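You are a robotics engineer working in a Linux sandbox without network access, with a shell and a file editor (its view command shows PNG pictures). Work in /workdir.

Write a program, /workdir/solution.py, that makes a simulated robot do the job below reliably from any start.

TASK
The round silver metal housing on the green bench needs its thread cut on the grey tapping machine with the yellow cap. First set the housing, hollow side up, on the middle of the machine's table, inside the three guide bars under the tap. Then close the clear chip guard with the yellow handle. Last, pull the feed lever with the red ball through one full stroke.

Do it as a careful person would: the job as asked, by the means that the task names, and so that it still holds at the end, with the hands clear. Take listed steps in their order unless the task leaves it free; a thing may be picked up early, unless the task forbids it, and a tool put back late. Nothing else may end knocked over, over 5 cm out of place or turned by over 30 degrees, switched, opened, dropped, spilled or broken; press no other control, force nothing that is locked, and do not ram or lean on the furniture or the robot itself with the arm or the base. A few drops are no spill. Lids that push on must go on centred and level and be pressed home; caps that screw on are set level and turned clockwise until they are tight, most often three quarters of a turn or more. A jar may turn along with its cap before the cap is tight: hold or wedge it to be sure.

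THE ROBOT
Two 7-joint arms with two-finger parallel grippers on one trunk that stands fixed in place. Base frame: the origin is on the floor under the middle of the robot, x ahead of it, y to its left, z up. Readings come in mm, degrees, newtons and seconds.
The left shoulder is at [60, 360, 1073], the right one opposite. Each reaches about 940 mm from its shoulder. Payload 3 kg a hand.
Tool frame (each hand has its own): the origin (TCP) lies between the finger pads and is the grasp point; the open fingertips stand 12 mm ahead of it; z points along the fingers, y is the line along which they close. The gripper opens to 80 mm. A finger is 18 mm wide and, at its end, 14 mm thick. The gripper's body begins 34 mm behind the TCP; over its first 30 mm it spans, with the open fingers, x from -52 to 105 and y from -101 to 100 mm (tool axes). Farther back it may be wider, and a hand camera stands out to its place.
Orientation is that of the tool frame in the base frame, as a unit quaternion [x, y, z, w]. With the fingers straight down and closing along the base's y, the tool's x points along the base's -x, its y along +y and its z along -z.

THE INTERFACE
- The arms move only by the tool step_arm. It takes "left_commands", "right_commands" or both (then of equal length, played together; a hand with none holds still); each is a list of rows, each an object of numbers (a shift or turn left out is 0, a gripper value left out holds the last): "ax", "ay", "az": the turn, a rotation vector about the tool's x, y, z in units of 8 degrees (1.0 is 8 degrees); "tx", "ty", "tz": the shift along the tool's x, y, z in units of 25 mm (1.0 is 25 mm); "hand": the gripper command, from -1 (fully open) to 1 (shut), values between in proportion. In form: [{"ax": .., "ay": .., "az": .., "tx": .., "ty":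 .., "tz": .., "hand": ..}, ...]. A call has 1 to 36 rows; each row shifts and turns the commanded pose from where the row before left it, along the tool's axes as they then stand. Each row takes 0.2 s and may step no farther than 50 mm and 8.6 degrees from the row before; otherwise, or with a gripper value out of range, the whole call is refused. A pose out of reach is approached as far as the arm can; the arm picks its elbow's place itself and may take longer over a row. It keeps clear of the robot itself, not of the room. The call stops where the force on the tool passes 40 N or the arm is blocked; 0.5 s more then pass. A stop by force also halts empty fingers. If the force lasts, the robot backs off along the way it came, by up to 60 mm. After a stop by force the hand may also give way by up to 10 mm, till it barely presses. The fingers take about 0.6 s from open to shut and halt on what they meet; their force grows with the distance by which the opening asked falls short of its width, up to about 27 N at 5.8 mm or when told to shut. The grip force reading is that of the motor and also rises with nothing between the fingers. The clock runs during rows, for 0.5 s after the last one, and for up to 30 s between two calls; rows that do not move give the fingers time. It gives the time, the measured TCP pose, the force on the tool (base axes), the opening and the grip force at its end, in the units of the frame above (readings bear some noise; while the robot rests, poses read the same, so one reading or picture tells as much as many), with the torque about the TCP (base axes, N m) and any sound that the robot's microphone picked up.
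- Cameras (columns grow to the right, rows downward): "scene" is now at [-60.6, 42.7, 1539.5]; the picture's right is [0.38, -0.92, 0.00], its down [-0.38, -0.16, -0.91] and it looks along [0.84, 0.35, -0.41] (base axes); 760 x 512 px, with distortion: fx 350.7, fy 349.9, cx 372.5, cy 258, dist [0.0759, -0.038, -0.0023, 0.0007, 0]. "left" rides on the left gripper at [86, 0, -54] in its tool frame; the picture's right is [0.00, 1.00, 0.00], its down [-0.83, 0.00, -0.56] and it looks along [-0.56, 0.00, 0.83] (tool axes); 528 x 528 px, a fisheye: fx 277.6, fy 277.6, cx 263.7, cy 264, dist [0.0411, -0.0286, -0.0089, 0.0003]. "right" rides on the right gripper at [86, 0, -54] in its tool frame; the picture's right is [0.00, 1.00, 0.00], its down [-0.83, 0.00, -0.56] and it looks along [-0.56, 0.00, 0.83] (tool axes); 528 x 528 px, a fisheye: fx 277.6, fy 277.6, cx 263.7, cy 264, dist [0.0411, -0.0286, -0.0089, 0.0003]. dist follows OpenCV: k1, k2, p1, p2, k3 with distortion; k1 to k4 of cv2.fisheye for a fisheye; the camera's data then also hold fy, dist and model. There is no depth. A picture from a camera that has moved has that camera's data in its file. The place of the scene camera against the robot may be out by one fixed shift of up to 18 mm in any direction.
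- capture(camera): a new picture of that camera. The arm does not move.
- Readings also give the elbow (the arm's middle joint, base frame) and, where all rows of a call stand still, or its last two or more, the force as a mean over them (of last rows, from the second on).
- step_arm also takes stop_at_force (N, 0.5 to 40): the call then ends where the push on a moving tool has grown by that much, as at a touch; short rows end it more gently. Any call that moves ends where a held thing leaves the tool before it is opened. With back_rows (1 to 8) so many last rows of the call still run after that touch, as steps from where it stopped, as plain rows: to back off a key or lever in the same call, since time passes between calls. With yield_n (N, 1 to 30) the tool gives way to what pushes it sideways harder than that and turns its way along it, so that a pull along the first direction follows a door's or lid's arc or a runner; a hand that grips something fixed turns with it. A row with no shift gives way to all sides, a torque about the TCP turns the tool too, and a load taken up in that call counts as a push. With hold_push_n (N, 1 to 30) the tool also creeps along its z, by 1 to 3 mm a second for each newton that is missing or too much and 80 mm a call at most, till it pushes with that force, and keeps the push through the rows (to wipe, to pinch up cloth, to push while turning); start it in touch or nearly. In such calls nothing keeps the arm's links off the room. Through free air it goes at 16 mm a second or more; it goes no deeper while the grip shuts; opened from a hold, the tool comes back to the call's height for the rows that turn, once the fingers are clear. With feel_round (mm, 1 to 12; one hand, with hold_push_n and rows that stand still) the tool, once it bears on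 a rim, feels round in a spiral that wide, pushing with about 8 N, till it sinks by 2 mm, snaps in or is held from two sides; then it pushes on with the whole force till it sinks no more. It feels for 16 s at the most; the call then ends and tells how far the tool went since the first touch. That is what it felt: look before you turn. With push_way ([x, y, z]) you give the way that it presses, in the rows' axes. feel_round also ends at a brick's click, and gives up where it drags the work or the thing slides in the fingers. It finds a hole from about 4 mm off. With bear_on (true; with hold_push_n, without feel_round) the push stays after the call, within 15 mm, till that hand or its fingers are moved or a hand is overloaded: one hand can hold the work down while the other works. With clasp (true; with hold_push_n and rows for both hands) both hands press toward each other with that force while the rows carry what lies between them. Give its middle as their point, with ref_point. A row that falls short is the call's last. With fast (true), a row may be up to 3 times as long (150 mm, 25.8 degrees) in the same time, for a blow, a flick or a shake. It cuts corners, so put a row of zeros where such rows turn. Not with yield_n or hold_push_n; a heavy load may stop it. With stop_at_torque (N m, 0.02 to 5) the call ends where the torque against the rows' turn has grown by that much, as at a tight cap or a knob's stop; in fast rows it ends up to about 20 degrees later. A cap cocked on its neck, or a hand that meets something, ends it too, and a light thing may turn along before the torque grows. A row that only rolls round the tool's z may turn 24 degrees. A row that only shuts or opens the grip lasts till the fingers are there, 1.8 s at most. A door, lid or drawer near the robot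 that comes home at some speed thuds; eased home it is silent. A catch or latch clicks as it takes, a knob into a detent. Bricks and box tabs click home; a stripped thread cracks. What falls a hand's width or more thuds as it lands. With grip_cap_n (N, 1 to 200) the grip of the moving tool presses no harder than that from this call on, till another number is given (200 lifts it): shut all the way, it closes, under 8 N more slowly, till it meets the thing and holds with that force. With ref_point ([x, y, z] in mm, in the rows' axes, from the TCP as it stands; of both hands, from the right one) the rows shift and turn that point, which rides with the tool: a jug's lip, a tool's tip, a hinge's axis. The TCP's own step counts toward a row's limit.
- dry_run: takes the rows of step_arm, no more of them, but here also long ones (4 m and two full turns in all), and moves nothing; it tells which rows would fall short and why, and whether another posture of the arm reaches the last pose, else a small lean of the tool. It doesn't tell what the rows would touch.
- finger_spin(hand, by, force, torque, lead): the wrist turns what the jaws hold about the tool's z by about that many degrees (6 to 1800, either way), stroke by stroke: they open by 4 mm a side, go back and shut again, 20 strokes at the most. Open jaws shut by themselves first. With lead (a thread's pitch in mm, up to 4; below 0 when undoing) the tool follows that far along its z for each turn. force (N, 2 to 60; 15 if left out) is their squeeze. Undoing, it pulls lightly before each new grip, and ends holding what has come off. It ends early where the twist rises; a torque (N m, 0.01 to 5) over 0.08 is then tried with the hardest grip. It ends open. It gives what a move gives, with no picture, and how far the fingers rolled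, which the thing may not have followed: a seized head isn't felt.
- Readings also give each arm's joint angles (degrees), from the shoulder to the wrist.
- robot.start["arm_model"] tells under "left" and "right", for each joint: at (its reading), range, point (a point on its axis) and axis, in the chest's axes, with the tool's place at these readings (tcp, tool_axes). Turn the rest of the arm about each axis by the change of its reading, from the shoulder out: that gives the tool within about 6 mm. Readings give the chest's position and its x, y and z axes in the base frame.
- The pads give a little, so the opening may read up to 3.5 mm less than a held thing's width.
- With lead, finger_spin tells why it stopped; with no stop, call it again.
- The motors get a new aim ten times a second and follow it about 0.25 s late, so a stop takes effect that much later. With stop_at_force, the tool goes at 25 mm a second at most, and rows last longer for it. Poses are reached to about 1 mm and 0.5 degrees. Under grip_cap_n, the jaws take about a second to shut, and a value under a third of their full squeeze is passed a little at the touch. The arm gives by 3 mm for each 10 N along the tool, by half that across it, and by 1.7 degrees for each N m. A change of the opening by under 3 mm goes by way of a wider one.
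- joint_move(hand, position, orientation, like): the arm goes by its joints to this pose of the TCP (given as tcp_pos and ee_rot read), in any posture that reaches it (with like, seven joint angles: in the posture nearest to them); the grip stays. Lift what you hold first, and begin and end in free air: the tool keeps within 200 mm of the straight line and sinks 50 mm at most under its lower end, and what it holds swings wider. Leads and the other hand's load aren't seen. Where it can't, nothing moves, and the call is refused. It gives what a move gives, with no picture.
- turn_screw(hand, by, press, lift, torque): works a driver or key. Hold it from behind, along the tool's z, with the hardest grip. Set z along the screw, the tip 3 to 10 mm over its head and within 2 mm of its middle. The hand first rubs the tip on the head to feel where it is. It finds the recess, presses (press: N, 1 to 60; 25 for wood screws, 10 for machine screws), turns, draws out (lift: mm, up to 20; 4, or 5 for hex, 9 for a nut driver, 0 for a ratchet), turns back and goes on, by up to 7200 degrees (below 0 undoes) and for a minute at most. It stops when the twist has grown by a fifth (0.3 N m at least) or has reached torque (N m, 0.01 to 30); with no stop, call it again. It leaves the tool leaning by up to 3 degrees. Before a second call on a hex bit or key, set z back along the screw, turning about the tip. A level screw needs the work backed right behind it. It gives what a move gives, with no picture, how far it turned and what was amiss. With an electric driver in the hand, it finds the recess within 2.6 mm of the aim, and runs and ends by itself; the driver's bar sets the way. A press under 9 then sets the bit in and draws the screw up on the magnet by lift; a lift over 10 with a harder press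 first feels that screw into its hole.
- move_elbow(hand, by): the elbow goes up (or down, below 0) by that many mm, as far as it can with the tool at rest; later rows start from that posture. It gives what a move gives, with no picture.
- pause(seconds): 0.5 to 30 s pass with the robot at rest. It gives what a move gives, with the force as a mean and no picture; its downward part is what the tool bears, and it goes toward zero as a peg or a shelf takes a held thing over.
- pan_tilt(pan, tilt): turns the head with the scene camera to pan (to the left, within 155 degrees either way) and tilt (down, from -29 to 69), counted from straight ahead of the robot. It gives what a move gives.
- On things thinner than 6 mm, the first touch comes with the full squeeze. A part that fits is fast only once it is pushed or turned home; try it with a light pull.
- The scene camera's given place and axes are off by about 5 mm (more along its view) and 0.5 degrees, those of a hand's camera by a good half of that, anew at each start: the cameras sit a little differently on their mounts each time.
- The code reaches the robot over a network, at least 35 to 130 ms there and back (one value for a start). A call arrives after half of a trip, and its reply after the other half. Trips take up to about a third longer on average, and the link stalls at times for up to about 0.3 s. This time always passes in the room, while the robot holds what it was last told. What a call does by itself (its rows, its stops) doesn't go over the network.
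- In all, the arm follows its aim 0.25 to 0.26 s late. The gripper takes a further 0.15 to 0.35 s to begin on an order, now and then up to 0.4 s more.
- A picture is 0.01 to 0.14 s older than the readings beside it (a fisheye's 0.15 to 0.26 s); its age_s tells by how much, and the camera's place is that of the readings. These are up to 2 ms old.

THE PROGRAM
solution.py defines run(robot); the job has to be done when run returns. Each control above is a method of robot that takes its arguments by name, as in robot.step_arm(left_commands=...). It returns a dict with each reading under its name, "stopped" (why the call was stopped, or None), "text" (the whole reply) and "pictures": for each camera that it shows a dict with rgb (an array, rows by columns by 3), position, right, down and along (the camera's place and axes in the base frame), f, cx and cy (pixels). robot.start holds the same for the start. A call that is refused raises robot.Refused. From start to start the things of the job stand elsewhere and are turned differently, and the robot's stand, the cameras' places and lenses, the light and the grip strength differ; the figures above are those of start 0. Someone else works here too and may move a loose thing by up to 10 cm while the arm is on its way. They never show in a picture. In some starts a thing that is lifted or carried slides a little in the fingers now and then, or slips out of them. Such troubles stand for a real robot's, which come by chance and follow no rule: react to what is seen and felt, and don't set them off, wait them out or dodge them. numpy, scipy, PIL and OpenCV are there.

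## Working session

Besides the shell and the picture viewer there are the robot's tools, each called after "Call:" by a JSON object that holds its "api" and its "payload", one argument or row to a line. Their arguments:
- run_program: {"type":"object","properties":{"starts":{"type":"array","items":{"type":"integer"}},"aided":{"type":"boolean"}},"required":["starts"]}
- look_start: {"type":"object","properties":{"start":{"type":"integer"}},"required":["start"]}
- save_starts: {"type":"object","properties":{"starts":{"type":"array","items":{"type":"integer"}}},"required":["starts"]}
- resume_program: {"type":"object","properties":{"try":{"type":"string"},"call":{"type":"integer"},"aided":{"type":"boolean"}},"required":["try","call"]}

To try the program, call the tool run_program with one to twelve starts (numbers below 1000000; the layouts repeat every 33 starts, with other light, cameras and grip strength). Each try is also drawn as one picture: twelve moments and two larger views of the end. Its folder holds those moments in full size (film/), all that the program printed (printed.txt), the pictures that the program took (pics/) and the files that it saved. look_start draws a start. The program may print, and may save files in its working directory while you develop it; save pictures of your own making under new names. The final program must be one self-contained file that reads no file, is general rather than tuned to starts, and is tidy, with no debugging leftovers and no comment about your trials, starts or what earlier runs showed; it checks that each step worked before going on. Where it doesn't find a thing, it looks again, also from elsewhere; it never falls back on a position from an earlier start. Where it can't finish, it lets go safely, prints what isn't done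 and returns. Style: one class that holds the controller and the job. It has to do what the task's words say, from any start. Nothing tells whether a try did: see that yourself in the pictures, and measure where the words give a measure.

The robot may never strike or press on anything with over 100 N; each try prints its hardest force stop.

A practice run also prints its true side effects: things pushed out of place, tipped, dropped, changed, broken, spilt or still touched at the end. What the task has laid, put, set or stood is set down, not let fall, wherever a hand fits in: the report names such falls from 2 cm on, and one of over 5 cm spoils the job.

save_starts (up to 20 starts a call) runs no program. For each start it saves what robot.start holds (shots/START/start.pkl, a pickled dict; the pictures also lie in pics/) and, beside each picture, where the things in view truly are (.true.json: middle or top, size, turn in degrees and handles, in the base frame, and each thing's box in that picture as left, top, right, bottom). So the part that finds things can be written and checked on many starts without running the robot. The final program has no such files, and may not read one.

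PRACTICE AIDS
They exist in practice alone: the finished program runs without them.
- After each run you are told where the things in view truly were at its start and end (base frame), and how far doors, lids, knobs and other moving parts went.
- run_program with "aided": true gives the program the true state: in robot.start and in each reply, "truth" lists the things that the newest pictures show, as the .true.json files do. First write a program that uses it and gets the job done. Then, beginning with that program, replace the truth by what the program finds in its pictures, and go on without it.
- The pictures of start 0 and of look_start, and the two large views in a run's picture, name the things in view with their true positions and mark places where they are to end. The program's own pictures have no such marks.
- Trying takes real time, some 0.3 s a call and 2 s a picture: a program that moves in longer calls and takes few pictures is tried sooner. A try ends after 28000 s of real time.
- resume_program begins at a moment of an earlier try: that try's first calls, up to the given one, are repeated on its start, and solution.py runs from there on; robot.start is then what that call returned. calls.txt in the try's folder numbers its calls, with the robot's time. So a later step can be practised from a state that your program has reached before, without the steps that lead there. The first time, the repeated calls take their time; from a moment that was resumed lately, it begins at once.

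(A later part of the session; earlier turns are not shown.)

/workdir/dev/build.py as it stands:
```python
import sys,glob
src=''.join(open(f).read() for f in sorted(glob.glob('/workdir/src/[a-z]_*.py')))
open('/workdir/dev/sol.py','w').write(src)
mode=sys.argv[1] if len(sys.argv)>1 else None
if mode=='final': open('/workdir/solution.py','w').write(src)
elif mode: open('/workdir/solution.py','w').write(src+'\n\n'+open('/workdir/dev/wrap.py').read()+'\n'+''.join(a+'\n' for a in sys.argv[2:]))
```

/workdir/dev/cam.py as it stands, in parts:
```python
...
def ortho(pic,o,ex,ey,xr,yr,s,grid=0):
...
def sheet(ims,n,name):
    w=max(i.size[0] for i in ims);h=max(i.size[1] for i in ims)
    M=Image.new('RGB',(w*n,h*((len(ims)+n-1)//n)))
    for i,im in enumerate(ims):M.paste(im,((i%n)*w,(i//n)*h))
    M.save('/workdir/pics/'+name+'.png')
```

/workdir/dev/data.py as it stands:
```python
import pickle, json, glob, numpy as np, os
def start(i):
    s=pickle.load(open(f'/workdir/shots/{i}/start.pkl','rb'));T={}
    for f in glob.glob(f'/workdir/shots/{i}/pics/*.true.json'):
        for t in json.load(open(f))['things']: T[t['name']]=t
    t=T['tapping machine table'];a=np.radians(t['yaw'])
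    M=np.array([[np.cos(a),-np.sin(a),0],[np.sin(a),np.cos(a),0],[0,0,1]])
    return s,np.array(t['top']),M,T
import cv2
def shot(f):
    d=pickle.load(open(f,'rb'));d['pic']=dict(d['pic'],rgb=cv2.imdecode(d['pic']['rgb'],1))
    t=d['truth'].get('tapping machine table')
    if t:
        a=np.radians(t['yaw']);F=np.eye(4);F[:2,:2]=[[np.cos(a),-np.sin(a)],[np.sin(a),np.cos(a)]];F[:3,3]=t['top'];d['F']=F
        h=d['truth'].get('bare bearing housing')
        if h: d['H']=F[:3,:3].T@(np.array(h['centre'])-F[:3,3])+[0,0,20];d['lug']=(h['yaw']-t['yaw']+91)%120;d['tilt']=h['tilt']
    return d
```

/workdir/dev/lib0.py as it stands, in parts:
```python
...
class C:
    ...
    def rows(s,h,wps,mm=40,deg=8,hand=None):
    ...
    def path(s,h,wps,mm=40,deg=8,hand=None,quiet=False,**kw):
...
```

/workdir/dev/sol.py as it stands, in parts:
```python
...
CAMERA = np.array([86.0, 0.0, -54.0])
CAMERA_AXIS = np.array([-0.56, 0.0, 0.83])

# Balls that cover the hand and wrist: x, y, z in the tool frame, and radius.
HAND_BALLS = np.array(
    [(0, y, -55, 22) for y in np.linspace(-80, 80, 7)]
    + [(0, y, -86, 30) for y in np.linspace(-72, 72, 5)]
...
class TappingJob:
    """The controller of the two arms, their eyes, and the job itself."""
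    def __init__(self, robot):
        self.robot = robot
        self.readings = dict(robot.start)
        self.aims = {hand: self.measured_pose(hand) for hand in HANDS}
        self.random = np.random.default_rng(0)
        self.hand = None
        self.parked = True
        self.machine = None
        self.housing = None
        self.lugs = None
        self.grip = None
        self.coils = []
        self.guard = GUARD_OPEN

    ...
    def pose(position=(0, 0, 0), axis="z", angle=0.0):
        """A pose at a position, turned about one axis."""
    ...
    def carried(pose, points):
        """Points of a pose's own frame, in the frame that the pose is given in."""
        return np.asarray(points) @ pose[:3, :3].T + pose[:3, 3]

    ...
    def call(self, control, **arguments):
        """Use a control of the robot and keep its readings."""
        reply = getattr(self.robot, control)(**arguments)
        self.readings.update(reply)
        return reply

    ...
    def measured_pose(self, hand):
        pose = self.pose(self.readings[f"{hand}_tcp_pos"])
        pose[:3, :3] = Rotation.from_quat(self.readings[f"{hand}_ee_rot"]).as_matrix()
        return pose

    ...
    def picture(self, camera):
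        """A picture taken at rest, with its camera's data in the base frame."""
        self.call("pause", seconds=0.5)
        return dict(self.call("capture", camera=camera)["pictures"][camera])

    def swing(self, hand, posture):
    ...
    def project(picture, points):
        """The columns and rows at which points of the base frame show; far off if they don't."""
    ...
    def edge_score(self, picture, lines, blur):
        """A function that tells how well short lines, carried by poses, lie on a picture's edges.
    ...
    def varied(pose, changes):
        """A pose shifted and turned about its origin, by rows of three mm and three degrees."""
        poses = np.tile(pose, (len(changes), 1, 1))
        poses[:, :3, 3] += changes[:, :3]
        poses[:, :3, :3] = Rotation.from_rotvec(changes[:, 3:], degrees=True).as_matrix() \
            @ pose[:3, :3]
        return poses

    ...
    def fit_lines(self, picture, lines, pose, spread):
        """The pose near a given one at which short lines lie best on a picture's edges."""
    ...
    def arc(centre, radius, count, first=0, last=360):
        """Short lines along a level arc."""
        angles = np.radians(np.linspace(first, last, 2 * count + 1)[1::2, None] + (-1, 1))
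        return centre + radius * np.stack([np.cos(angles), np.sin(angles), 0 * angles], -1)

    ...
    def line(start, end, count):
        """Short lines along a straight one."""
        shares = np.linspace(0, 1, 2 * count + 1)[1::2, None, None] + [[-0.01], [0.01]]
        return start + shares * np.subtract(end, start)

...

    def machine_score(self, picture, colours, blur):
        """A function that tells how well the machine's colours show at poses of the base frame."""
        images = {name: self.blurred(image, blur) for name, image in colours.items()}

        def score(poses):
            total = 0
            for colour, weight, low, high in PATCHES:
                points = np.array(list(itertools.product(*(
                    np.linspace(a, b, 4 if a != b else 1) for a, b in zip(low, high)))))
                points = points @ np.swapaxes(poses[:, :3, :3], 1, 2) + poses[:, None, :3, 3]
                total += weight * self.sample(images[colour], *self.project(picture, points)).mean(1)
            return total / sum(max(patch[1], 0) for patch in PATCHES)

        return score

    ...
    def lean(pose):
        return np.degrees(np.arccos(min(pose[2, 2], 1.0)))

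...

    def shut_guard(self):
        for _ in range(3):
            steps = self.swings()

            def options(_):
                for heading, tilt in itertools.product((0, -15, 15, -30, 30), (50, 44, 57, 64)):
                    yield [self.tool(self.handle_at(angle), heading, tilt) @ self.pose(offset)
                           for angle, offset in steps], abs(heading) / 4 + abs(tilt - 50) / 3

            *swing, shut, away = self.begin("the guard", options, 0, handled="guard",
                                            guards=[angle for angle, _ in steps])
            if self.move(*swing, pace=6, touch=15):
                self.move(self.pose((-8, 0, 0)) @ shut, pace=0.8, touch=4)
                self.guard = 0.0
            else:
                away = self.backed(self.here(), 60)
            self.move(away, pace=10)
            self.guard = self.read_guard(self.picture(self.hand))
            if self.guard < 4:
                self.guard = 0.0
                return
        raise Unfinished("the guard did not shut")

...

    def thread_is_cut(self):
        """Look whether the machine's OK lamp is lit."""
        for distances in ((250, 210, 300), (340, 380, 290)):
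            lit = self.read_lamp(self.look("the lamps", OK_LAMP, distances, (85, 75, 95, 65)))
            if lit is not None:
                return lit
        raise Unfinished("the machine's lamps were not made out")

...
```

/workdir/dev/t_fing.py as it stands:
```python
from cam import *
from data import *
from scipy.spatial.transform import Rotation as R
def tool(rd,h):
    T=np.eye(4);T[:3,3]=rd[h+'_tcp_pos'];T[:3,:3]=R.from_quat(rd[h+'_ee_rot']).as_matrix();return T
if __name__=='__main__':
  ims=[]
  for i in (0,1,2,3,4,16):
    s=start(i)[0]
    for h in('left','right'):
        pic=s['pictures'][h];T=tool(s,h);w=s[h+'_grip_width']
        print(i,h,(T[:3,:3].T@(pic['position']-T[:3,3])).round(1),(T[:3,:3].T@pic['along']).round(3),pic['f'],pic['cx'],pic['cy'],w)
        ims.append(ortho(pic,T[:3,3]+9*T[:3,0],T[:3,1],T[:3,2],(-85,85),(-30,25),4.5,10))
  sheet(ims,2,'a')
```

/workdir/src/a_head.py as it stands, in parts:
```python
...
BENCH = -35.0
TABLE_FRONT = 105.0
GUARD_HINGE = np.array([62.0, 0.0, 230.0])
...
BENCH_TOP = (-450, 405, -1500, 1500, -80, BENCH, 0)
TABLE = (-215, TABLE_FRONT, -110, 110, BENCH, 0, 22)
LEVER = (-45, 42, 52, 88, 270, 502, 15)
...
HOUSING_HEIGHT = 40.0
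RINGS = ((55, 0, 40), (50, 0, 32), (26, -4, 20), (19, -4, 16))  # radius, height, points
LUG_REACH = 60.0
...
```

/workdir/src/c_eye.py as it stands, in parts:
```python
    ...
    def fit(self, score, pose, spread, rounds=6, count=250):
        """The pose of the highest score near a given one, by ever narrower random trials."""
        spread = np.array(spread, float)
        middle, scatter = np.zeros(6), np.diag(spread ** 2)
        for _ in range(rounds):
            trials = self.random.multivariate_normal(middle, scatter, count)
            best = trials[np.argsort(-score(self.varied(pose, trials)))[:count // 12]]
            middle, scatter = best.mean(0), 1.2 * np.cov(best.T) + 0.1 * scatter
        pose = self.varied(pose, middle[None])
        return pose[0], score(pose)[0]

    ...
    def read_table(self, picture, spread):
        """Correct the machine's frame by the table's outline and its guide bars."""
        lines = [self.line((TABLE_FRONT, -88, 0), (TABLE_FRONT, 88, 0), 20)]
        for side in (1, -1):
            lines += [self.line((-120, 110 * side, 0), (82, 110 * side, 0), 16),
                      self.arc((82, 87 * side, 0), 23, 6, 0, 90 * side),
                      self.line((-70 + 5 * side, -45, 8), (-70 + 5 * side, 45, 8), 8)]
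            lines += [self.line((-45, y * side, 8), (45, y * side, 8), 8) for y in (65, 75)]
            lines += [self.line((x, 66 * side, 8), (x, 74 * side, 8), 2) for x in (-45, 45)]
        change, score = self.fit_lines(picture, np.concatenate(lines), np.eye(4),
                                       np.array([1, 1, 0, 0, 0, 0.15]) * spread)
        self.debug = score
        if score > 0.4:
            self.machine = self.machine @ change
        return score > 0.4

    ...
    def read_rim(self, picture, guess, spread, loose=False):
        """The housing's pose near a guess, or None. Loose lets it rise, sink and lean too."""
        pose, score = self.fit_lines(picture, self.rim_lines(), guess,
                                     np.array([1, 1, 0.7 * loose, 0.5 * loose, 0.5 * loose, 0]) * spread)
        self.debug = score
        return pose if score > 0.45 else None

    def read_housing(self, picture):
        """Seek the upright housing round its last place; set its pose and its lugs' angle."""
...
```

View /workdir/pics/a.png

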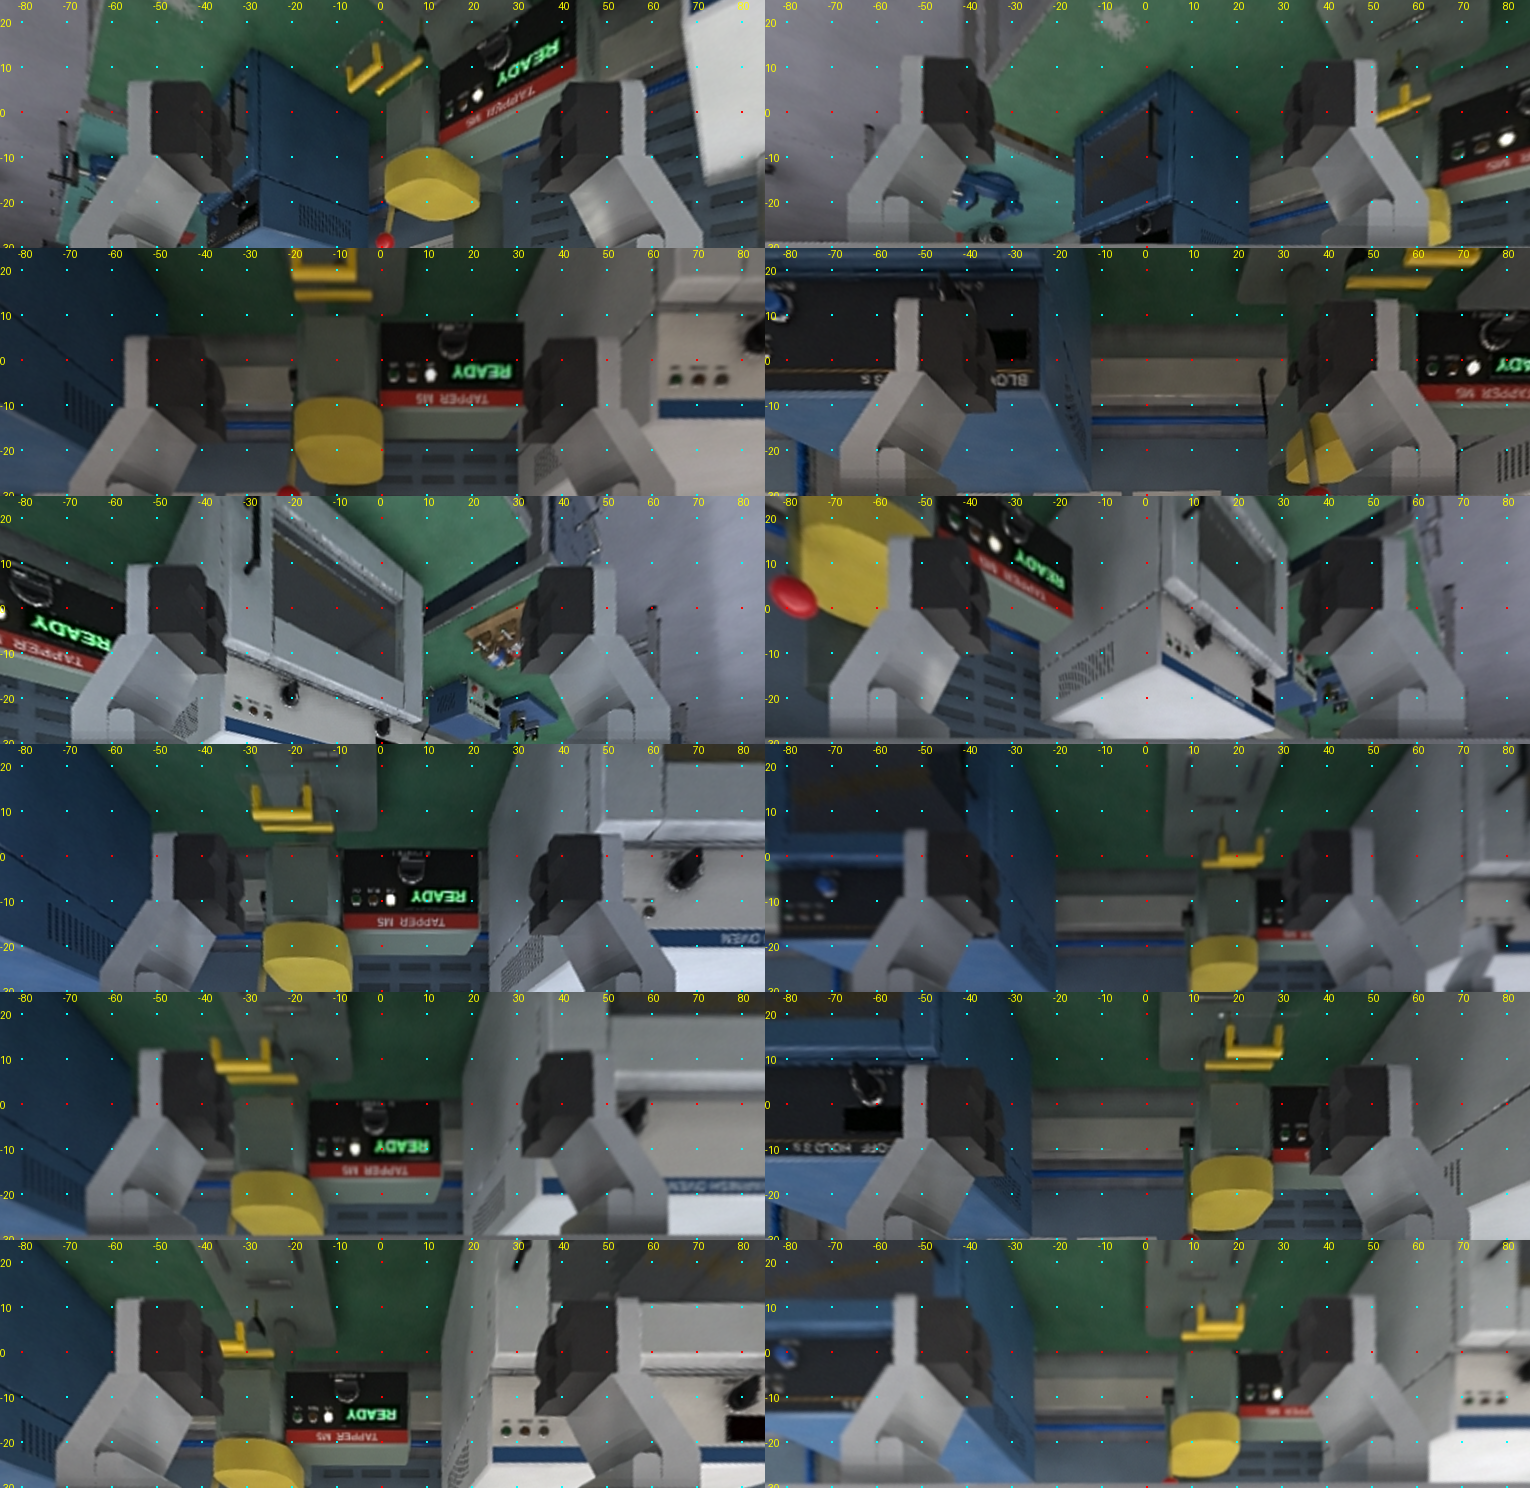

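```bash
cd /workdir/dev && python3 - <<'E'
from t_fing import *
import glob
np.set_printoptions(precision=1,suppress=True)
for r in ('012_start16','012_start0','012_start3','012_start4'):
    o=[]
    for f in sorted(glob.glob('../runs/%s/p*.pkl'%r))[::3]:
        d=shot(f);h=d['camera']
        if h=='scene':continue
        T=tool(d['readings'],h);o.append(h[0]+str(T[:3,:3].T@(d['pic']['position']-T[:3,3])))
    print(r,' '.join(o))
E
```

```text
012_start16 r[ 87.1   1.  -52.7] r[ 87.    1.3 -52.9] r[ 86.8   0.9 -52.3] r[ 86.4   0.6 -52.1] r[ 87.    0.5 -52.2] r[ 85.7   1.2 -52.6]
012_start0 l[ 86.3   0.2 -53.7] l[ 86.5   0.2 -53.6] l[ 86.2   0.  -54. ] l[ 86.1   0.2 -53.6] l[ 86.1   0.2 -53.7]
012_start3 l[ 85.6  -0.1 -54.4] l[ 85.9  -0.2 -54.3] l[ 85.7   0.1 -54.5] l[ 86.   -0.3 -54.6] l[ 85.9  -0.2 -54.7]
012_start4 r[ 84.7  -2.  -54.6] r[ 86.   -2.6 -53.2] r[ 84.2  -2.1 -55.6] r[ 84.   -1.7 -55.5] r[ 84.4  -1.6 -55.5]
```

```bash
cd /workdir/dev && cat > t_fing2.py <<'E'
from t_fing import *
from scipy.optimize import minimize
S=6
def rect(pic,T,d,w=80):
    p=dict(pic);p['position']=T[:3,3]+T[:3,:3]@(np.array([86,0,-54.])+d)
    return np.array(ortho(p,T[:3,3]+9*T[:3,0],T[:3,1],T[:3,2],(-80,80),(-32,20),S))
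items=[]
for i in range(20):
    s=start(i)[0]
    for h in('left','right'): items.append((s['pictures'][h],tool(s,h)))
Y,Z=np.meshgrid(np.arange(-80,80,1/S),np.arange(20,-32,-1/S))
A=np.abs(Y);mask=((A>41)&(A<53)&(Z<8)&(Z>-14))|((A>45)&(A<60)&(Z<-14)&(Z>-26))
my,mz=Y[mask][::7],Z[mask][::7]
def vals(it,d):
    pic,T=it;p=dict(pic);p['position']=T[:3,3]+T[:3,:3]@(np.array([86,0,-54.])+d)
    P=T[:3,3]+np.c_[9+0*my,my,mz]@T[:3,:3].T;u,v=project(p,P)
    g=cv2.remap(np.log(pic['rgb'].mean(2).astype('f4')+10),u.astype('f4')[None],v.astype('f4')[None],1)[0];g-=g.mean();return g/np.linalg.norm(g)
ref=vals(items[4],np.zeros(3));D=np.zeros((40,3))
for rnd in range(3):
    for k,it in enumerate(items):
        c=[(np.array([a,b,c_]),) for a in(-5,0,5) for b in(-4,0,4) for c_ in(-6,-3,0,3,6)] if rnd==0 else [(D[k],)]
        d0=max(c,key=lambda x:vals(it,x[0])@ref)[0]
        D[k]=minimize(lambda d:-vals(it,d)@ref,d0,method='Nelder-Mead',options=dict(initial_simplex=d0+np.r_[np.zeros((1,3)),np.eye(3)*1.5],xatol=.03,fatol=1e-5)).x
    D-=D.mean(0);ref=np.mean([vals(it,d) for it,d in zip(items,D)],0)
np.set_printoptions(precision=1,suppress=True);print(D.T,D.std(0));np.save('D.npy',D)
m=np.mean([rect(*it,d) for it,d in zip(items,D)],0);m=np.clip(m*1.5,0,255).astype('u1')
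im=Image.fromarray(m).resize((m.shape[1]*3//2,m.shape[0]*3//2),Image.BICUBIC);dr=ImageDraw.Draw(im);s=S*1.5
for y in range(-80,80,5):
    dr.text(((y+80)*s-6,0),str(y),fill='yellow')
    for z in range(-30,20,5): dr.point(((y+80)*s,(20-z)*s),fill='cyan');dr.text((700,(20-z)*s-5),str(z),fill='yellow')
im.save('../pics/a.png')
E
time python3 t_fing2.py
```

```text
[[-4.7  3.8 -1.2 -0.7 -0.6 -3.5  3.2  1.2  1.9 -1.1 -1.7  1.   2.7  4.7
   1.5 -1.2  5.  -0.9  1.1 -1.   1.6 -0.7  2.3  6.1 -0.4  1.3 -2.8  0.3
  -0.1 -2.  -2.4 -3.2 -5.3 -0.7 -3.1  1.5  1.7  0.5 -0.2 -4. ]
 [-0.8  0.1  1.8 -0.8  2.6 -2.6 -1.3  2.8  0.4 -0.9 -0.7 -1.   1.7 -1.
  -0.3  0.7  2.3 -1.8 -1.6 -0.9  0.7  2.6 -2.  -1.3 -0.9  0.5  0.5  1.2
  -3.5 -0.1  1.8  0.3  0.8  1.9  0.8 -0.6  0.  -0.6  0.5 -1.3]
 [ 6.2 -3.8  5.  -1.3  0.1 -1.6  2.3  1.7 -4.4  4.  -0.9 -1.5 -4.5 -3.8
   1.   3.6 -1.2 -2.9 -2.8  4.5 -3.7  0.3 -1.1 -5.5 -2.2  1.3  4.1  1.3
   1.9  0.2  0.3 -2.2  2.  -3.6  3.3 -1.8 -1.4  4.6 -2.8  5.4]] [2.6 1.5 3.1]
real	1m23.568s
user	1m22.504s
sys	0m1.160s
```

View /workdir/pics/a.png

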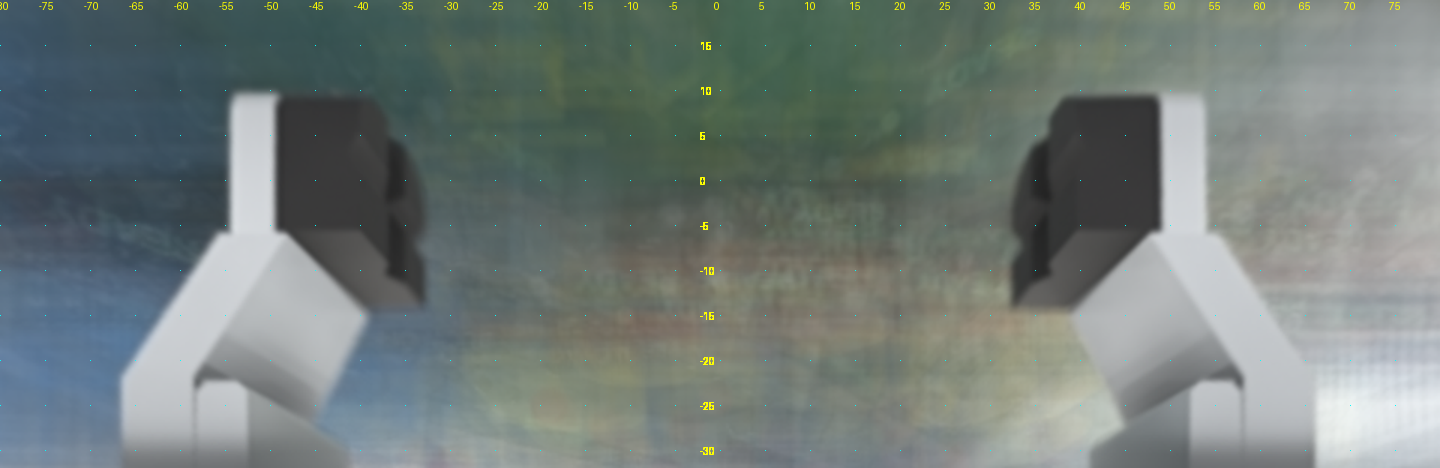

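```bash
cd /workdir && python3 - <<'E'
p='src/a_head.py';s=open(p).read()
s=s.replace('''CAMERA_AXIS = np.array([-0.56, 0.0, 0.83])
''','''CAMERA_AXIS = np.array([-0.56, 0.0, 0.83])
# The outline of a fully open finger as that camera sees it: y and z on the tool's plane x = 9.
FINGER_EDGES = (((49.2, -5), (49.2, 9)), ((54.2, -5), (54.2, 9)), ((39, 9.4), (54, 9.4)),
                ((48.2, -5.9), (39.3, -14.6)), ((56, -6), (66.4, -22)), ((39.3, -15), (45, -26.5)))
''')
s=s.replace('''        self.machine = None
''','''        self.mounts = {}
        self.machine = np.eye(4)
        self.found = False
''')
s=s.replace('''        return dict(self.call("capture", camera=camera)["pictures"][camera])
''','''        picture = dict(self.call("capture", camera=camera)["pictures"][camera])
        if camera in self.mounts:
            picture["position"] = self.carried(self.measured_pose(camera), self.mounts[camera])
        return picture
''')
open(p,'w').write(s)
p='src/c_eye.py';s=open(p).read()
s=s.replace('''    def machine_score(self''','''    def read_mount(self, picture, hand):
        """Learn where a hand's camera really sits, by how the open fingers show in its picture."""
        lines = np.concatenate([self.line((9, y * side, z), (9, y_end * side, z_end), 8)
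                                for (y, z), (y_end, z_end) in FINGER_EDGES for side in (1, -1)])
        tool = np.linalg.inv(self.machine) @ self.measured_pose(hand)
        seen, score = self.fit_lines(picture, lines, tool, (4, 4, 4, 0, 0, 0))
        self.debug = score
        if score > 0.6:
            self.mounts[hand] = self.carried(np.linalg.inv(self.machine @ seen), picture["position"])

    def machine_score(self''')
open(p,'w').write(s)
E
python3 dev/build.py; cd dev; cat > t_mount.py <<'E'
import sol,time,numpy as np
from data import *
np.set_printoptions(precision=1,suppress=True,linewidth=200)
D=np.load('D.npy');k=0;E=[];t=time.time()
class R:pass
for i in range(20):
    r=R();r.start=start(i)[0];j=sol.TappingJob(r)
    for h in('left','right'):
        j.read_mount(dict(r.start['pictures'][h]),h);E.append([*(j.mounts.get(h,np.zeros(3))-sol.CAMERA-D[k]),j.debug*10]);k+=1
print(np.array(E).T,(time.time()-t)/40)
E
python3 t_mount.py
```

```text
[[ 0.5  0.   0.   0.2  0.3  0.3  0.1  0.1 -0.   0.2  0.2  0.2  0.1  0.1  0.2  0.1 -0.2  0.1  0.   0.  -0.2  0.1 -0.   0.   0.2 -0.2  0.4  0.1  0.2  0.1  0.2  0.2  0.2 -0.   0.1 -0.1  0.1  0.2  0.
   0.3]
 [ 0.3  0.3  0.2  0.4  0.3  0.3  0.3  0.2  0.3  0.3  0.3  0.4  0.2  0.4  0.3  0.4  0.3  0.4  0.4  0.4  0.2  0.2  0.3  0.3  0.3  0.2  0.2  0.2  0.4  0.2  0.3  0.3  0.4  0.3  0.2  0.3  0.3  0.3  0.3
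   0.3]
 [-0.6  0.1 -0.4 -0.2 -0.2 -0.1 -0.3 -0.2  0.  -0.2 -0.1 -0.   0.3 -0.1 -0.2 -0.3 -0.   0.1 -0.1 -0.4  0.  -0.2 -0.1 -0.1 -0.1 -0.3 -0.3 -0.3 -0.3  0.  -0.2 -0.  -0.2  0.  -0.3 -0.  -0.2 -0.5 -0.1
  -0.3]
 [14.5 13.9 14.9 15.1 14.3 13.2 14.8 13.  13.4 15.4 13.6 15.4 12.3 14.  13.8 13.1 11.8 12.3 14.1 13.9 13.2 15.  15.2 15.  14.1 14.  15.3 14.7 15.2 13.8 13.7 13.4 12.9 13.1 13.7 14.1 14.  14.1 14.7
  14.8]] 0.5787906587123871
```

```bash
cd /workdir/dev && cat > load.py <<'E'
import sol,glob,numpy as np,re,os,pickle
from data import *
from t_fing import tool
class R:pass
_m={}
def job(i):
    r=R();r.start=start(i%33 if not os.path.exists('../shots/%d'%i) else i)[0];j=sol.TappingJob(r)
    return j
def dumps(pat,hand=True):
    for rd in sorted(glob.glob('../runs/'+pat)):
        i=int(rd.split('start')[1]);j=job(i);own=i>=33
        if not own:
            for h in('left','right'):
                if (i,h) not in _m: j.read_mount(dict(j.robot.start['pictures'][h]),h);_m[i,h]=j.mounts[h]
        for f in sorted(glob.glob(rd+'/p*.pkl')):
            d=shot(f);h=d['camera'];d['name']=rd.split('/')[-1].replace('start','')+f[-7:-4]
            if h=='scene':
                if hand: continue
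            else:
                d['T']=tool(d['readings'],h)
                if not own: d['pic']['position']=j.carried(d['T'],_m[i,h])
                j.hand=h
            j.readings.update(d['readings']);j.machine=d.get('F',d['machine']);yield j,d
E
cat > t_ring.py <<'E'
from load import *
import matplotlib;matplotlib.use('Agg')
E
python3 -c "import matplotlib" ; cat > t_ring.py <<'E'
from load import *
from PIL import Image,ImageDraw
rs=np.arange(1,64,.5);zs=np.arange(4,-44,-1.);acc={};
for j,d in dumps('0[01][29]_*'):
    if 'H' not in d or d['tilt']>1: continue
    cam=j.carried(np.linalg.inv(j.machine),d['pic']['position']);dist=np.linalg.norm(cam-d['H'])
    if dist>260 or d['who'] in('shut_guard','stroke'): continue
    lines=j.arc((0,0,0),1,36)
    M=np.zeros((len(zs),len(rs)))
    for a,r in enumerate(rs):
        M[:,a]=j.edge_score(d['pic'],lines*r,0)(np.array([j.pose(d['H']+(0,0,z)) for z in zs]))
    kind='slant' if np.hypot(*(cam-d['H'])[:2])>.6*(cam-d['H'])[2] else 'top'
    acc.setdefault(kind,[]).append(M)
ims=[]
for k,v in list(acc.items())+[('all',sum(acc.values(),[]))]:
    M=np.mean(v,0);print(k,len(v),M.max())
    from scipy.ndimage import maximum_filter
    for a,b in zip(*np.where((M==maximum_filter(M,5))&(M>.2))): print('  r',rs[b],'z',zs[a],'%.2f'%M[a,b])
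    im=Image.fromarray(np.clip(M*255,0,255).astype('u1')).resize((len(rs)*6,len(zs)*6),0).convert('RGB');dr=ImageDraw.Draw(im)
    for r in range(5,64,5): dr.text(((r-1)*12,0),str(r),fill='yellow')
    for z in range(0,-44,-10): dr.text((0,(4-z)*6-3),str(z),fill='yellow')
    ims.append(im)
from cam import sheet
sheet(ims,1,'a')
E
time python3 t_ring.py
```

```text
top 41 1.2612581122212294
  r 49.0 z 0.0 0.97
  r 54.0 z 0.0 0.95
  r 9.5 z -3.0 0.27
  r 27.0 z -3.0 0.99
  r 20.5 z -4.0 1.00
  r 56.0 z -9.0 0.72
  r 25.5 z -14.0 0.61
  r 44.0 z -18.0 0.25
  r 2.5 z -19.0 1.26
  r 16.5 z -19.0 0.49
  r 28.5 z -21.0 0.53
  r 23.5 z -23.0 0.53
  r 48.5 z -26.0 0.48
  r 57.5 z -27.0 0.55
  r 22.5 z -34.0 0.70
  r 26.0 z -42.0 0.66
  r 58.5 z -42.0 0.53
  r 50.0 z -43.0 0.49
slant 51 1.1331899072609695
  r 22.5 z 2.0 0.59
  r 49.5 z 0.0 0.89
  r 54.0 z 0.0 0.82
  r 57.0 z -3.0 0.44
  r 10.5 z -4.0 0.33
  r 20.5 z -4.0 1.13
  r 27.0 z -4.0 1.08
  r 54.5 z -5.0 0.58
  r 6.0 z -6.0 0.23
  r 8.0 z -8.0 0.31
  r 59.5 z -9.0 0.42
  r 25.0 z -10.0 0.52
  r 27.5 z -13.0 0.49
  r 15.5 z -16.0 0.58
  r 54.0 z -16.0 0.28
  r 49.0 z -17.0 0.23
  r 39.5 z -18.0 0.25
  r 21.5 z -20.0 0.63
  r 2.0 z -21.0 1.03
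  r 44.0 z -23.0 0.31
  r 54.0 z -25.0 0.31
  r 57.5 z -27.0 0.36
  r 27.5 z -28.0 0.59
  r 40.0 z -28.0 0.23
  r 49.5 z -28.0 0.49
  r 57.5 z -38.0 0.47
  r 47.5 z -39.0 0.28
  r 53.5 z -43.0 0.37
all 92 1.0717487218587294
  r 22.5 z 2.0 0.41
  r 49.0 z 0.0 0.92
  r 54.0 z 0.0 0.87
  r 10.5 z -4.0 0.30
  r 20.5 z -4.0 1.07
  r 27.0 z -4.0 1.02
  r 54.5 z -5.0 0.59
  r 25.0 z -13.0 0.47
  r 15.5 z -16.0 0.53
  r 2.5 z -20.0 1.03
  r 21.5 z -20.0 0.54
  r 54.0 z -22.0 0.32
  r 49.0 z -27.0 0.48
  r 57.5 z -27.0 0.44
  r 27.5 z -28.0 0.54
  r 22.5 z -33.0 0.47
  r 53.5 z -33.0 0.41
  r 25.5 z -39.0 0.45
  r 57.5 z -39.0 0.48
  r 50.5 z -42.0 0.38Traceback (most recent call last):
  File "<string>", line 1, in <module>
    import matplotlib
ModuleNotFoundError: No module named 'matplotlib'

real	0m28.940s
user	0m28.183s
sys	0m0.896s
```

View /workdir/pics/a.png

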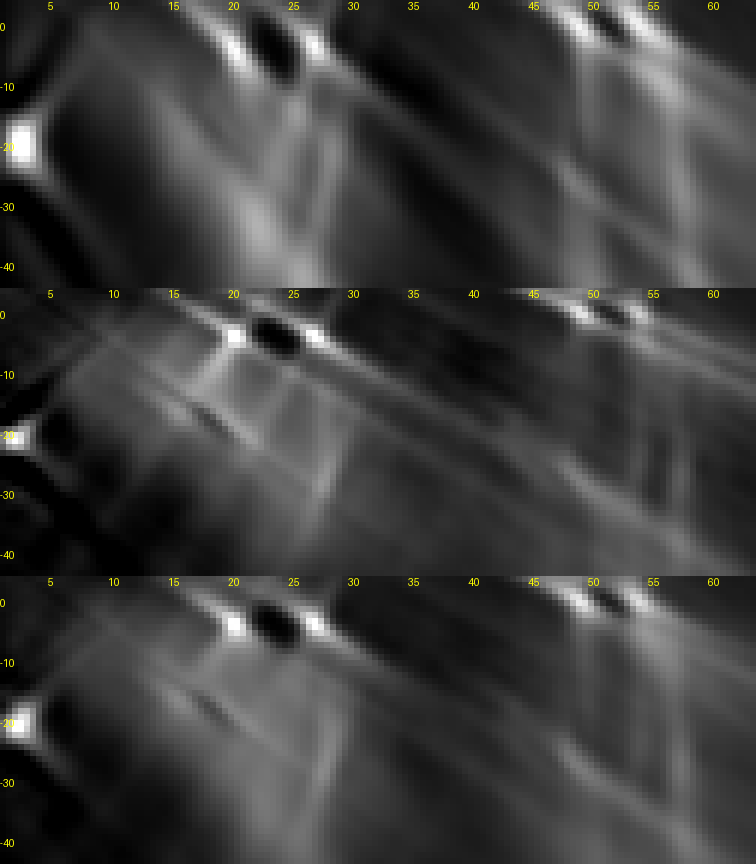

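```bash
cd /workdir/dev && cat > t_bar.py <<'E'
from load import *
from PIL import Image,ImageDraw
from scipy.ndimage import maximum_filter
from cam import sheet
zs=np.arange(16,-42,-1.)
specs={'side y':(np.arange(55,125,.5),lambda j,s:j.line((-40,0,0),(40,0,0),10),lambda v,s:(0,v*s)),
 'rear x':(np.arange(-110,-40,.5),lambda j,s:j.line((0,0,0),(0,38*s,0),8),lambda v,s:(v,0)),
 'front x':(np.arange(70,140,.5),lambda j,s:j.line((0,0,0),(0,70*s,0),8),lambda v,s:(v,0)),
 'barend x':(np.arange(-70,70,1),lambda j,s:j.line((0,67*s,0),(0,73*s,0),4),lambda v,s:(v,0)),
 'rearend y':(np.arange(10,80,.5),lambda j,s:j.line((-73,0,0),(-67,0,0),4),lambda v,s:(0,v*s)),
 'back x':(np.arange(-250,-180,.5),lambda j,s:j.line((0,50*s,0),(0,80*s,0),6),lambda v,s:(v,0))}
acc={}
for j,d in dumps('0[01][29]_*'):
    if 'F' not in d or d['who'] in('shut_guard','stroke','thread_is_cut'): continue
    cam=j.carried(np.linalg.inv(j.machine),d['pic']['position'])
    if np.hypot(*cam[:2])>360: continue
    for k,(vs,mk,pl) in specs.items():
      for s in(1,-1):
        P=np.array([[(*pl(v,s),z,0,0,0) for v in vs] for z in zs]).reshape(-1,6)
        acc.setdefault(k,[]).append(j.edge_score(d['pic'],mk(j,s),0)(j.varied(np.eye(4),P)).reshape(len(zs),-1))
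ims=[]
for k,v in acc.items():
    M=np.mean(v,0);vs=specs[k][0];print(k,len(v),' | '.join('%.1f z%.0f %.2f'%(vs[b],zs[a],M[a,b]) for a,b in zip(*np.where((M==maximum_filter(M,5))&(M>.4*M.max())))))
    im=Image.fromarray(np.clip(M/M.max()*255,0,255).astype('u1')).resize((len(vs)*5,len(zs)*5),0).convert('RGB');dr=ImageDraw.Draw(im)
    for b in range(0,len(vs),10): dr.text((b*5,0),'%.0f'%vs[b],fill='yellow')
    for z in range(10,-42,-10): dr.text((0,(16-z)*5-3),str(z),fill='yellow')
    dr.text((300,270),k,fill='cyan');ims.append(im)
sheet(ims,2,'a')
E
time python3 t_bar.py
```

```text
side y 200 64.0 z7 0.60 | 75.0 z6 0.70 | 110.5 z0 1.19
rear x 200 -76.5 z16 0.24 | -70.5 z11 0.38 | -73.0 z9 0.38 | -64.5 z6 0.56 | -59.5 z3 0.35 | -61.0 z2 0.35 | -73.5 z0 0.53 | -75.0 z-1 0.53 | -86.0 z-2 0.43 | -105.0 z-12 0.35 | -96.0 z-12 0.46 | -81.5 z-12 0.44 | -106.5 z-13 0.35 | -108.5 z-14 0.35 | -110.0 z-15 0.35 | -92.0 z-16 0.39 | -104.0 z-17 0.44 | -105.5 z-18 0.44 | -86.5 z-25 0.26 | -110.0 z-27 0.46 | -99.0 z-41 0.26
front x 200 100.0 z1 0.83 | 105.5 z-26 0.53 | 101.0 z-33 0.66 | 96.0 z-40 0.59
barend x 200 -43.0 z9 0.58 | 43.0 z6 0.92
rearend y 200 76.5 z-31 0.24 | 69.0 z-32 0.19 | 79.5 z-32 0.28 | 63.0 z-35 0.15 | 55.5 z-36 0.15 | 39.5 z-39 0.14 | 52.5 z-41 0.19 | 57.0 z-41 0.16 | 60.5 z-41 0.19 | 68.0 z-41 0.15
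back x 200 -217.0 z15 0.51 | -220.0 z14 0.52 | -222.5 z13 0.53 | -225.0 z12 0.54 | -227.5 z11 0.54 | -230.0 z10 0.55 | -232.5 z9 0.55 | -235.0 z8 0.54 | -237.0 z7 0.54 | -239.5 z6 0.54 | -242.0 z5 0.54 | -244.5 z4 0.53 | -246.5 z3 0.53 | -249.0 z2 0.52
real	0m51.802s
user	0m51.633s
sys	0m0.264s
```

View /workdir/pics/a.png

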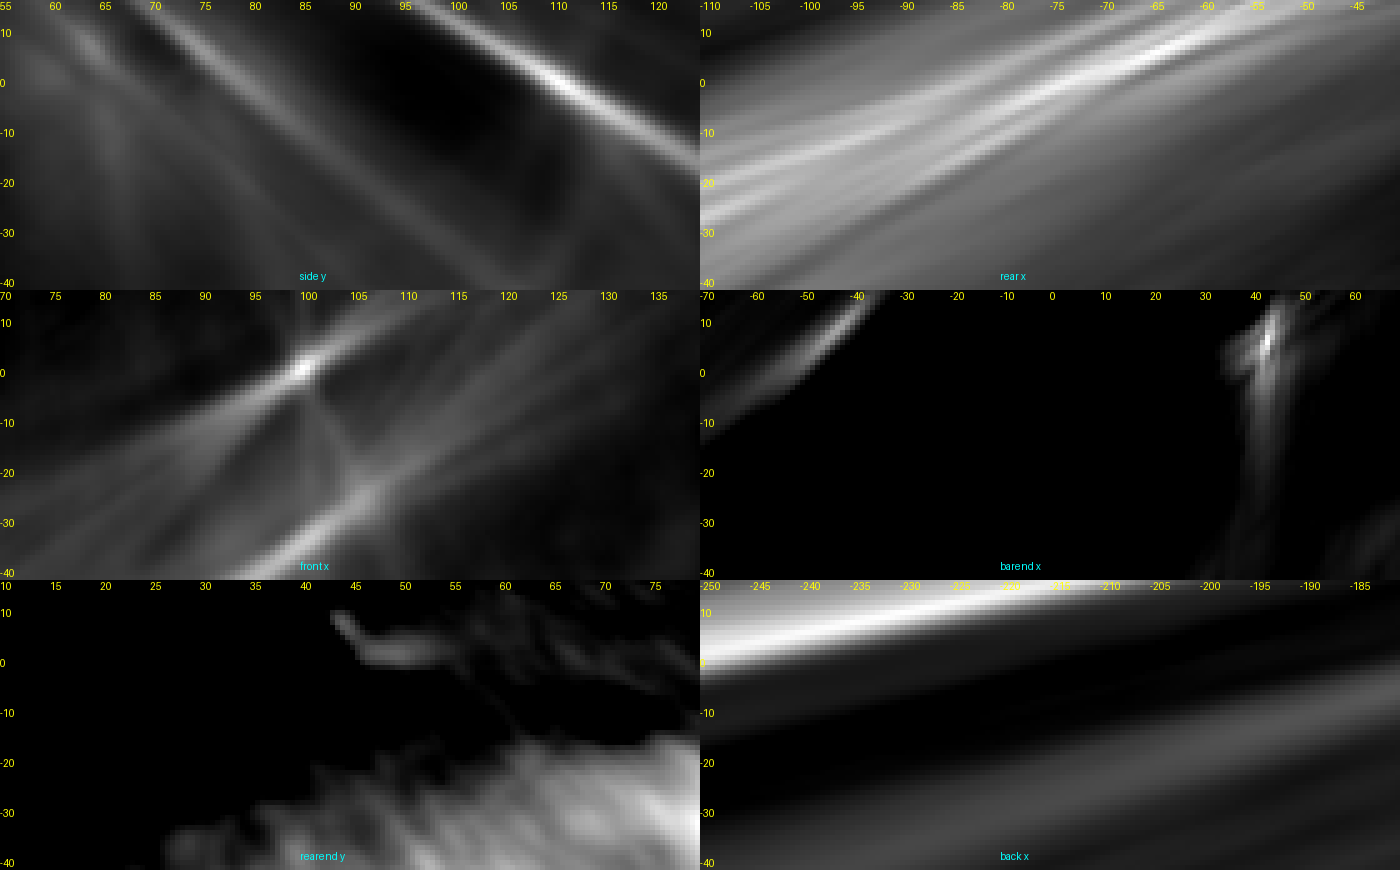

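```bash
cd /workdir && python3 - <<'E'
p='src/a_head.py';s=open(p).read()
s=s.replace("TABLE_FRONT = 105.0","TABLE_FRONT = 100.0")
s=s.replace("TABLE = (-215, TABLE_FRONT, -110, 110, BENCH, 0, 22)","TABLE = (-260, TABLE_FRONT, -110, 110, BENCH, 0, 22)")
s=s.replace("RINGS = ((55, 0, 40), (50, 0, 32), (26, -4, 20), (19, -4, 16))  # radius, height, points","# Its edges: radius, height and number of points.\nRINGS = ((54, 0, 40), (49.2, 0, 36), (27, -3.7, 24), (20.4, -3.7, 20), (2.4, -20, 8))")
open(p,'w').write(s)
p='src/c_eye.py';s=open(p).read()
a=s.index("        lines = [self.line((TABLE_FRONT, -88");b=s.index("        change, score = self.fit_lines(picture, np.concatenate(lines)")
s=s[:a]+'''        lines = [self.line((TABLE_FRONT, -88, 0), (TABLE_FRONT, 88, 0), 22),
                 self.line((TABLE_FRONT, -88, BENCH), (TABLE_FRONT, 88, BENCH), 8),
                 self.line((-64.5, -42, 6), (-64.5, 42, 6), 8)]
        for side in (1, -1):
            lines += [self.line((-120, 110.3 * side, 0), (78, 110.3 * side, 0), 16),
                      self.arc((78, 88.3 * side, 0), 22, 8, 0, 90 * side)]
            lines += [self.line((-42, y * side, 6.5), (42, y * side, 6.5), 8) for y in (64, 75)]
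            lines += [self.line((x, 66 * side, 6.5), (x, 73 * side, 6.5), 3) for x in (-44.5, 43.5)]
'''+s[b:]
s=s.replace('''            trials = self.random.multivariate_normal(middle, scatter, count)
''','''            trials = np.clip(self.random.multivariate_normal(middle, scatter, count),
                             -2.5 * spread, 2.5 * spread)
''')
open(p,'w').write(s)
E
python3 dev/build.py; cd dev; cat > t_vis.py <<'E'
from load import *
import sys,time
np.set_printoptions(precision=1,suppress=True,linewidth=200)
rng=np.random.default_rng(0);what=sys.argv[1];rows={}
for j,d in dumps(sys.argv[2]):
    F=j.machine;pic=d['pic'];who=d['who'];t=time.time()
    if what=='T' and (d['name'].endswith('p02') or who=='centre_housing'):
        far=who=='look'
        for k in range(3 if far else 1):
            j.machine=F@j.pose((rng.uniform(-45,20),rng.uniform(-22,22),0) if far else (*rng.uniform(-4,4,2),0),'z',rng.uniform(-1,1)*(1.5 if far else .5));j.read_table(pic,20 if far else 3);E=np.linalg.inv(F)@j.machine
            rows.setdefault(who,[]).append((d['name'],[*E[:2,3],np.degrees(E[1,0]),j.debug,time.time()-t]))
    if 'H' not in d: continue
    if what=='R' and who in('grasp_housing','centre_housing','follow_hold'):
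        loose=who=='follow_hold';g=rng.uniform(-12,12,3)*(1,1,loose)
        p=j.read_rim(pic,j.pose(d['H']+g),12 if who[0]=='g' else 24,loose)
        rows.setdefault(who,[]).append((d['name'],[*(p[:3,3]-d['H']),j.lean(p),j.debug,time.time()-t] if p is not None else [99,99,99,0,j.debug,0]))
    if what=='H' and who in('find_housing','look') and not d['name'].endswith('p02') and np.linalg.norm(j.carried(F,d['H'])-pic['position'])<340:
        j.housing=j.pose(d['H']+[*rng.uniform(-70,70,2),0]);ok=j.read_housing(pic);p=j.housing
        rows.setdefault(who,[]).append((d['name'],[*(p[:3,3]-d['H']),j.lean(p),(j.lugs-d['lug']+60)%120-60,max(j.debug),time.time()-t] if ok else [99,99,99,0,0,max(j.debug),0]))
for who,v in rows.items():
    A=np.array([r[1] for r in v]);ok=np.abs(A[:,:3]).max(1)<3.5
    print(who,len(v),'mean',A[ok].mean(0),'std',A[ok].std(0),'minscore %.2f'%A[ok,-2].min())
    for (n,r),o in zip(v,ok):
        if not o: print('   ',n,np.array(r),'%.2f'%r[-2])
E
(python3 t_vis.py T '0[01][29]_*' > f1.txt; python3 t_vis.py H '0[01][29]_*' >> f1.txt) & python3 t_vis.py R '0[01][29]_*' > f2.txt; wait; cat f1.txt f2.txt
```

```text
look 21 mean [-1.  -1.  -0.   1.5  1.2] std [1.3 0.5 0.1 0.1 0.5] minscore 1.35
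centre_housing 33 mean [-0.5 -0.2  0.   1.   0.6] std [0.6 0.5 0.2 0.1 0.1] minscore 0.67
look 7 mean [-0.5 -0.3  0.   0.  -1.1  1.3  1.9] std [0.7 0.6 0.  0.  0.3 0.1 0.1] minscore 1.20
find_housing 15 mean [-0.  -0.1  0.   0.  -1.1  1.1  1.9] std [0.5 0.4 0.  0.  0.6 0.1 0.1] minscore 0.93
grasp_housing 17 mean [-0.  -0.1  0.   0.   1.2  0.6] std [0.4 0.4 0.  0.  0.1 0. ] minscore 1.12/workdir/dev/t_vis.py:22: RuntimeWarning: Mean of empty slice.
  print(who,len(v),'mean',A[ok].mean(0),'std',A[ok].std(0),'minscore %.2f'%A[ok,-2].min())
numpy/_core/_methods.py:136: RuntimeWarning: invalid value encountered in divide
  ret = um.true_divide(
numpy/_core/_methods.py:222: RuntimeWarning: Degrees of freedom <= 0 for slice
  ret = _var(a, axis=axis, dtype=dtype, out=out, ddof=ddof,
numpy/_core/_methods.py:180: RuntimeWarning: invalid value encountered in divide
  arrmean = um.true_divide(arrmean, div, out=arrmean,
numpy/_core/_methods.py:211: RuntimeWarning: invalid value encountered in divide
  ret = um.true_divide(
Traceback (most recent call last):
  File "/workdir/dev/t_vis.py", line 22, in <module>
    print(who,len(v),'mean',A[ok].mean(0),'std',A[ok].std(0),'minscore %.2f'%A[ok,-2].min())
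                                                                             ~~~~~~~~~~~~^^
ValueError: zero-size array to reduction operation minimum which has no identity
```

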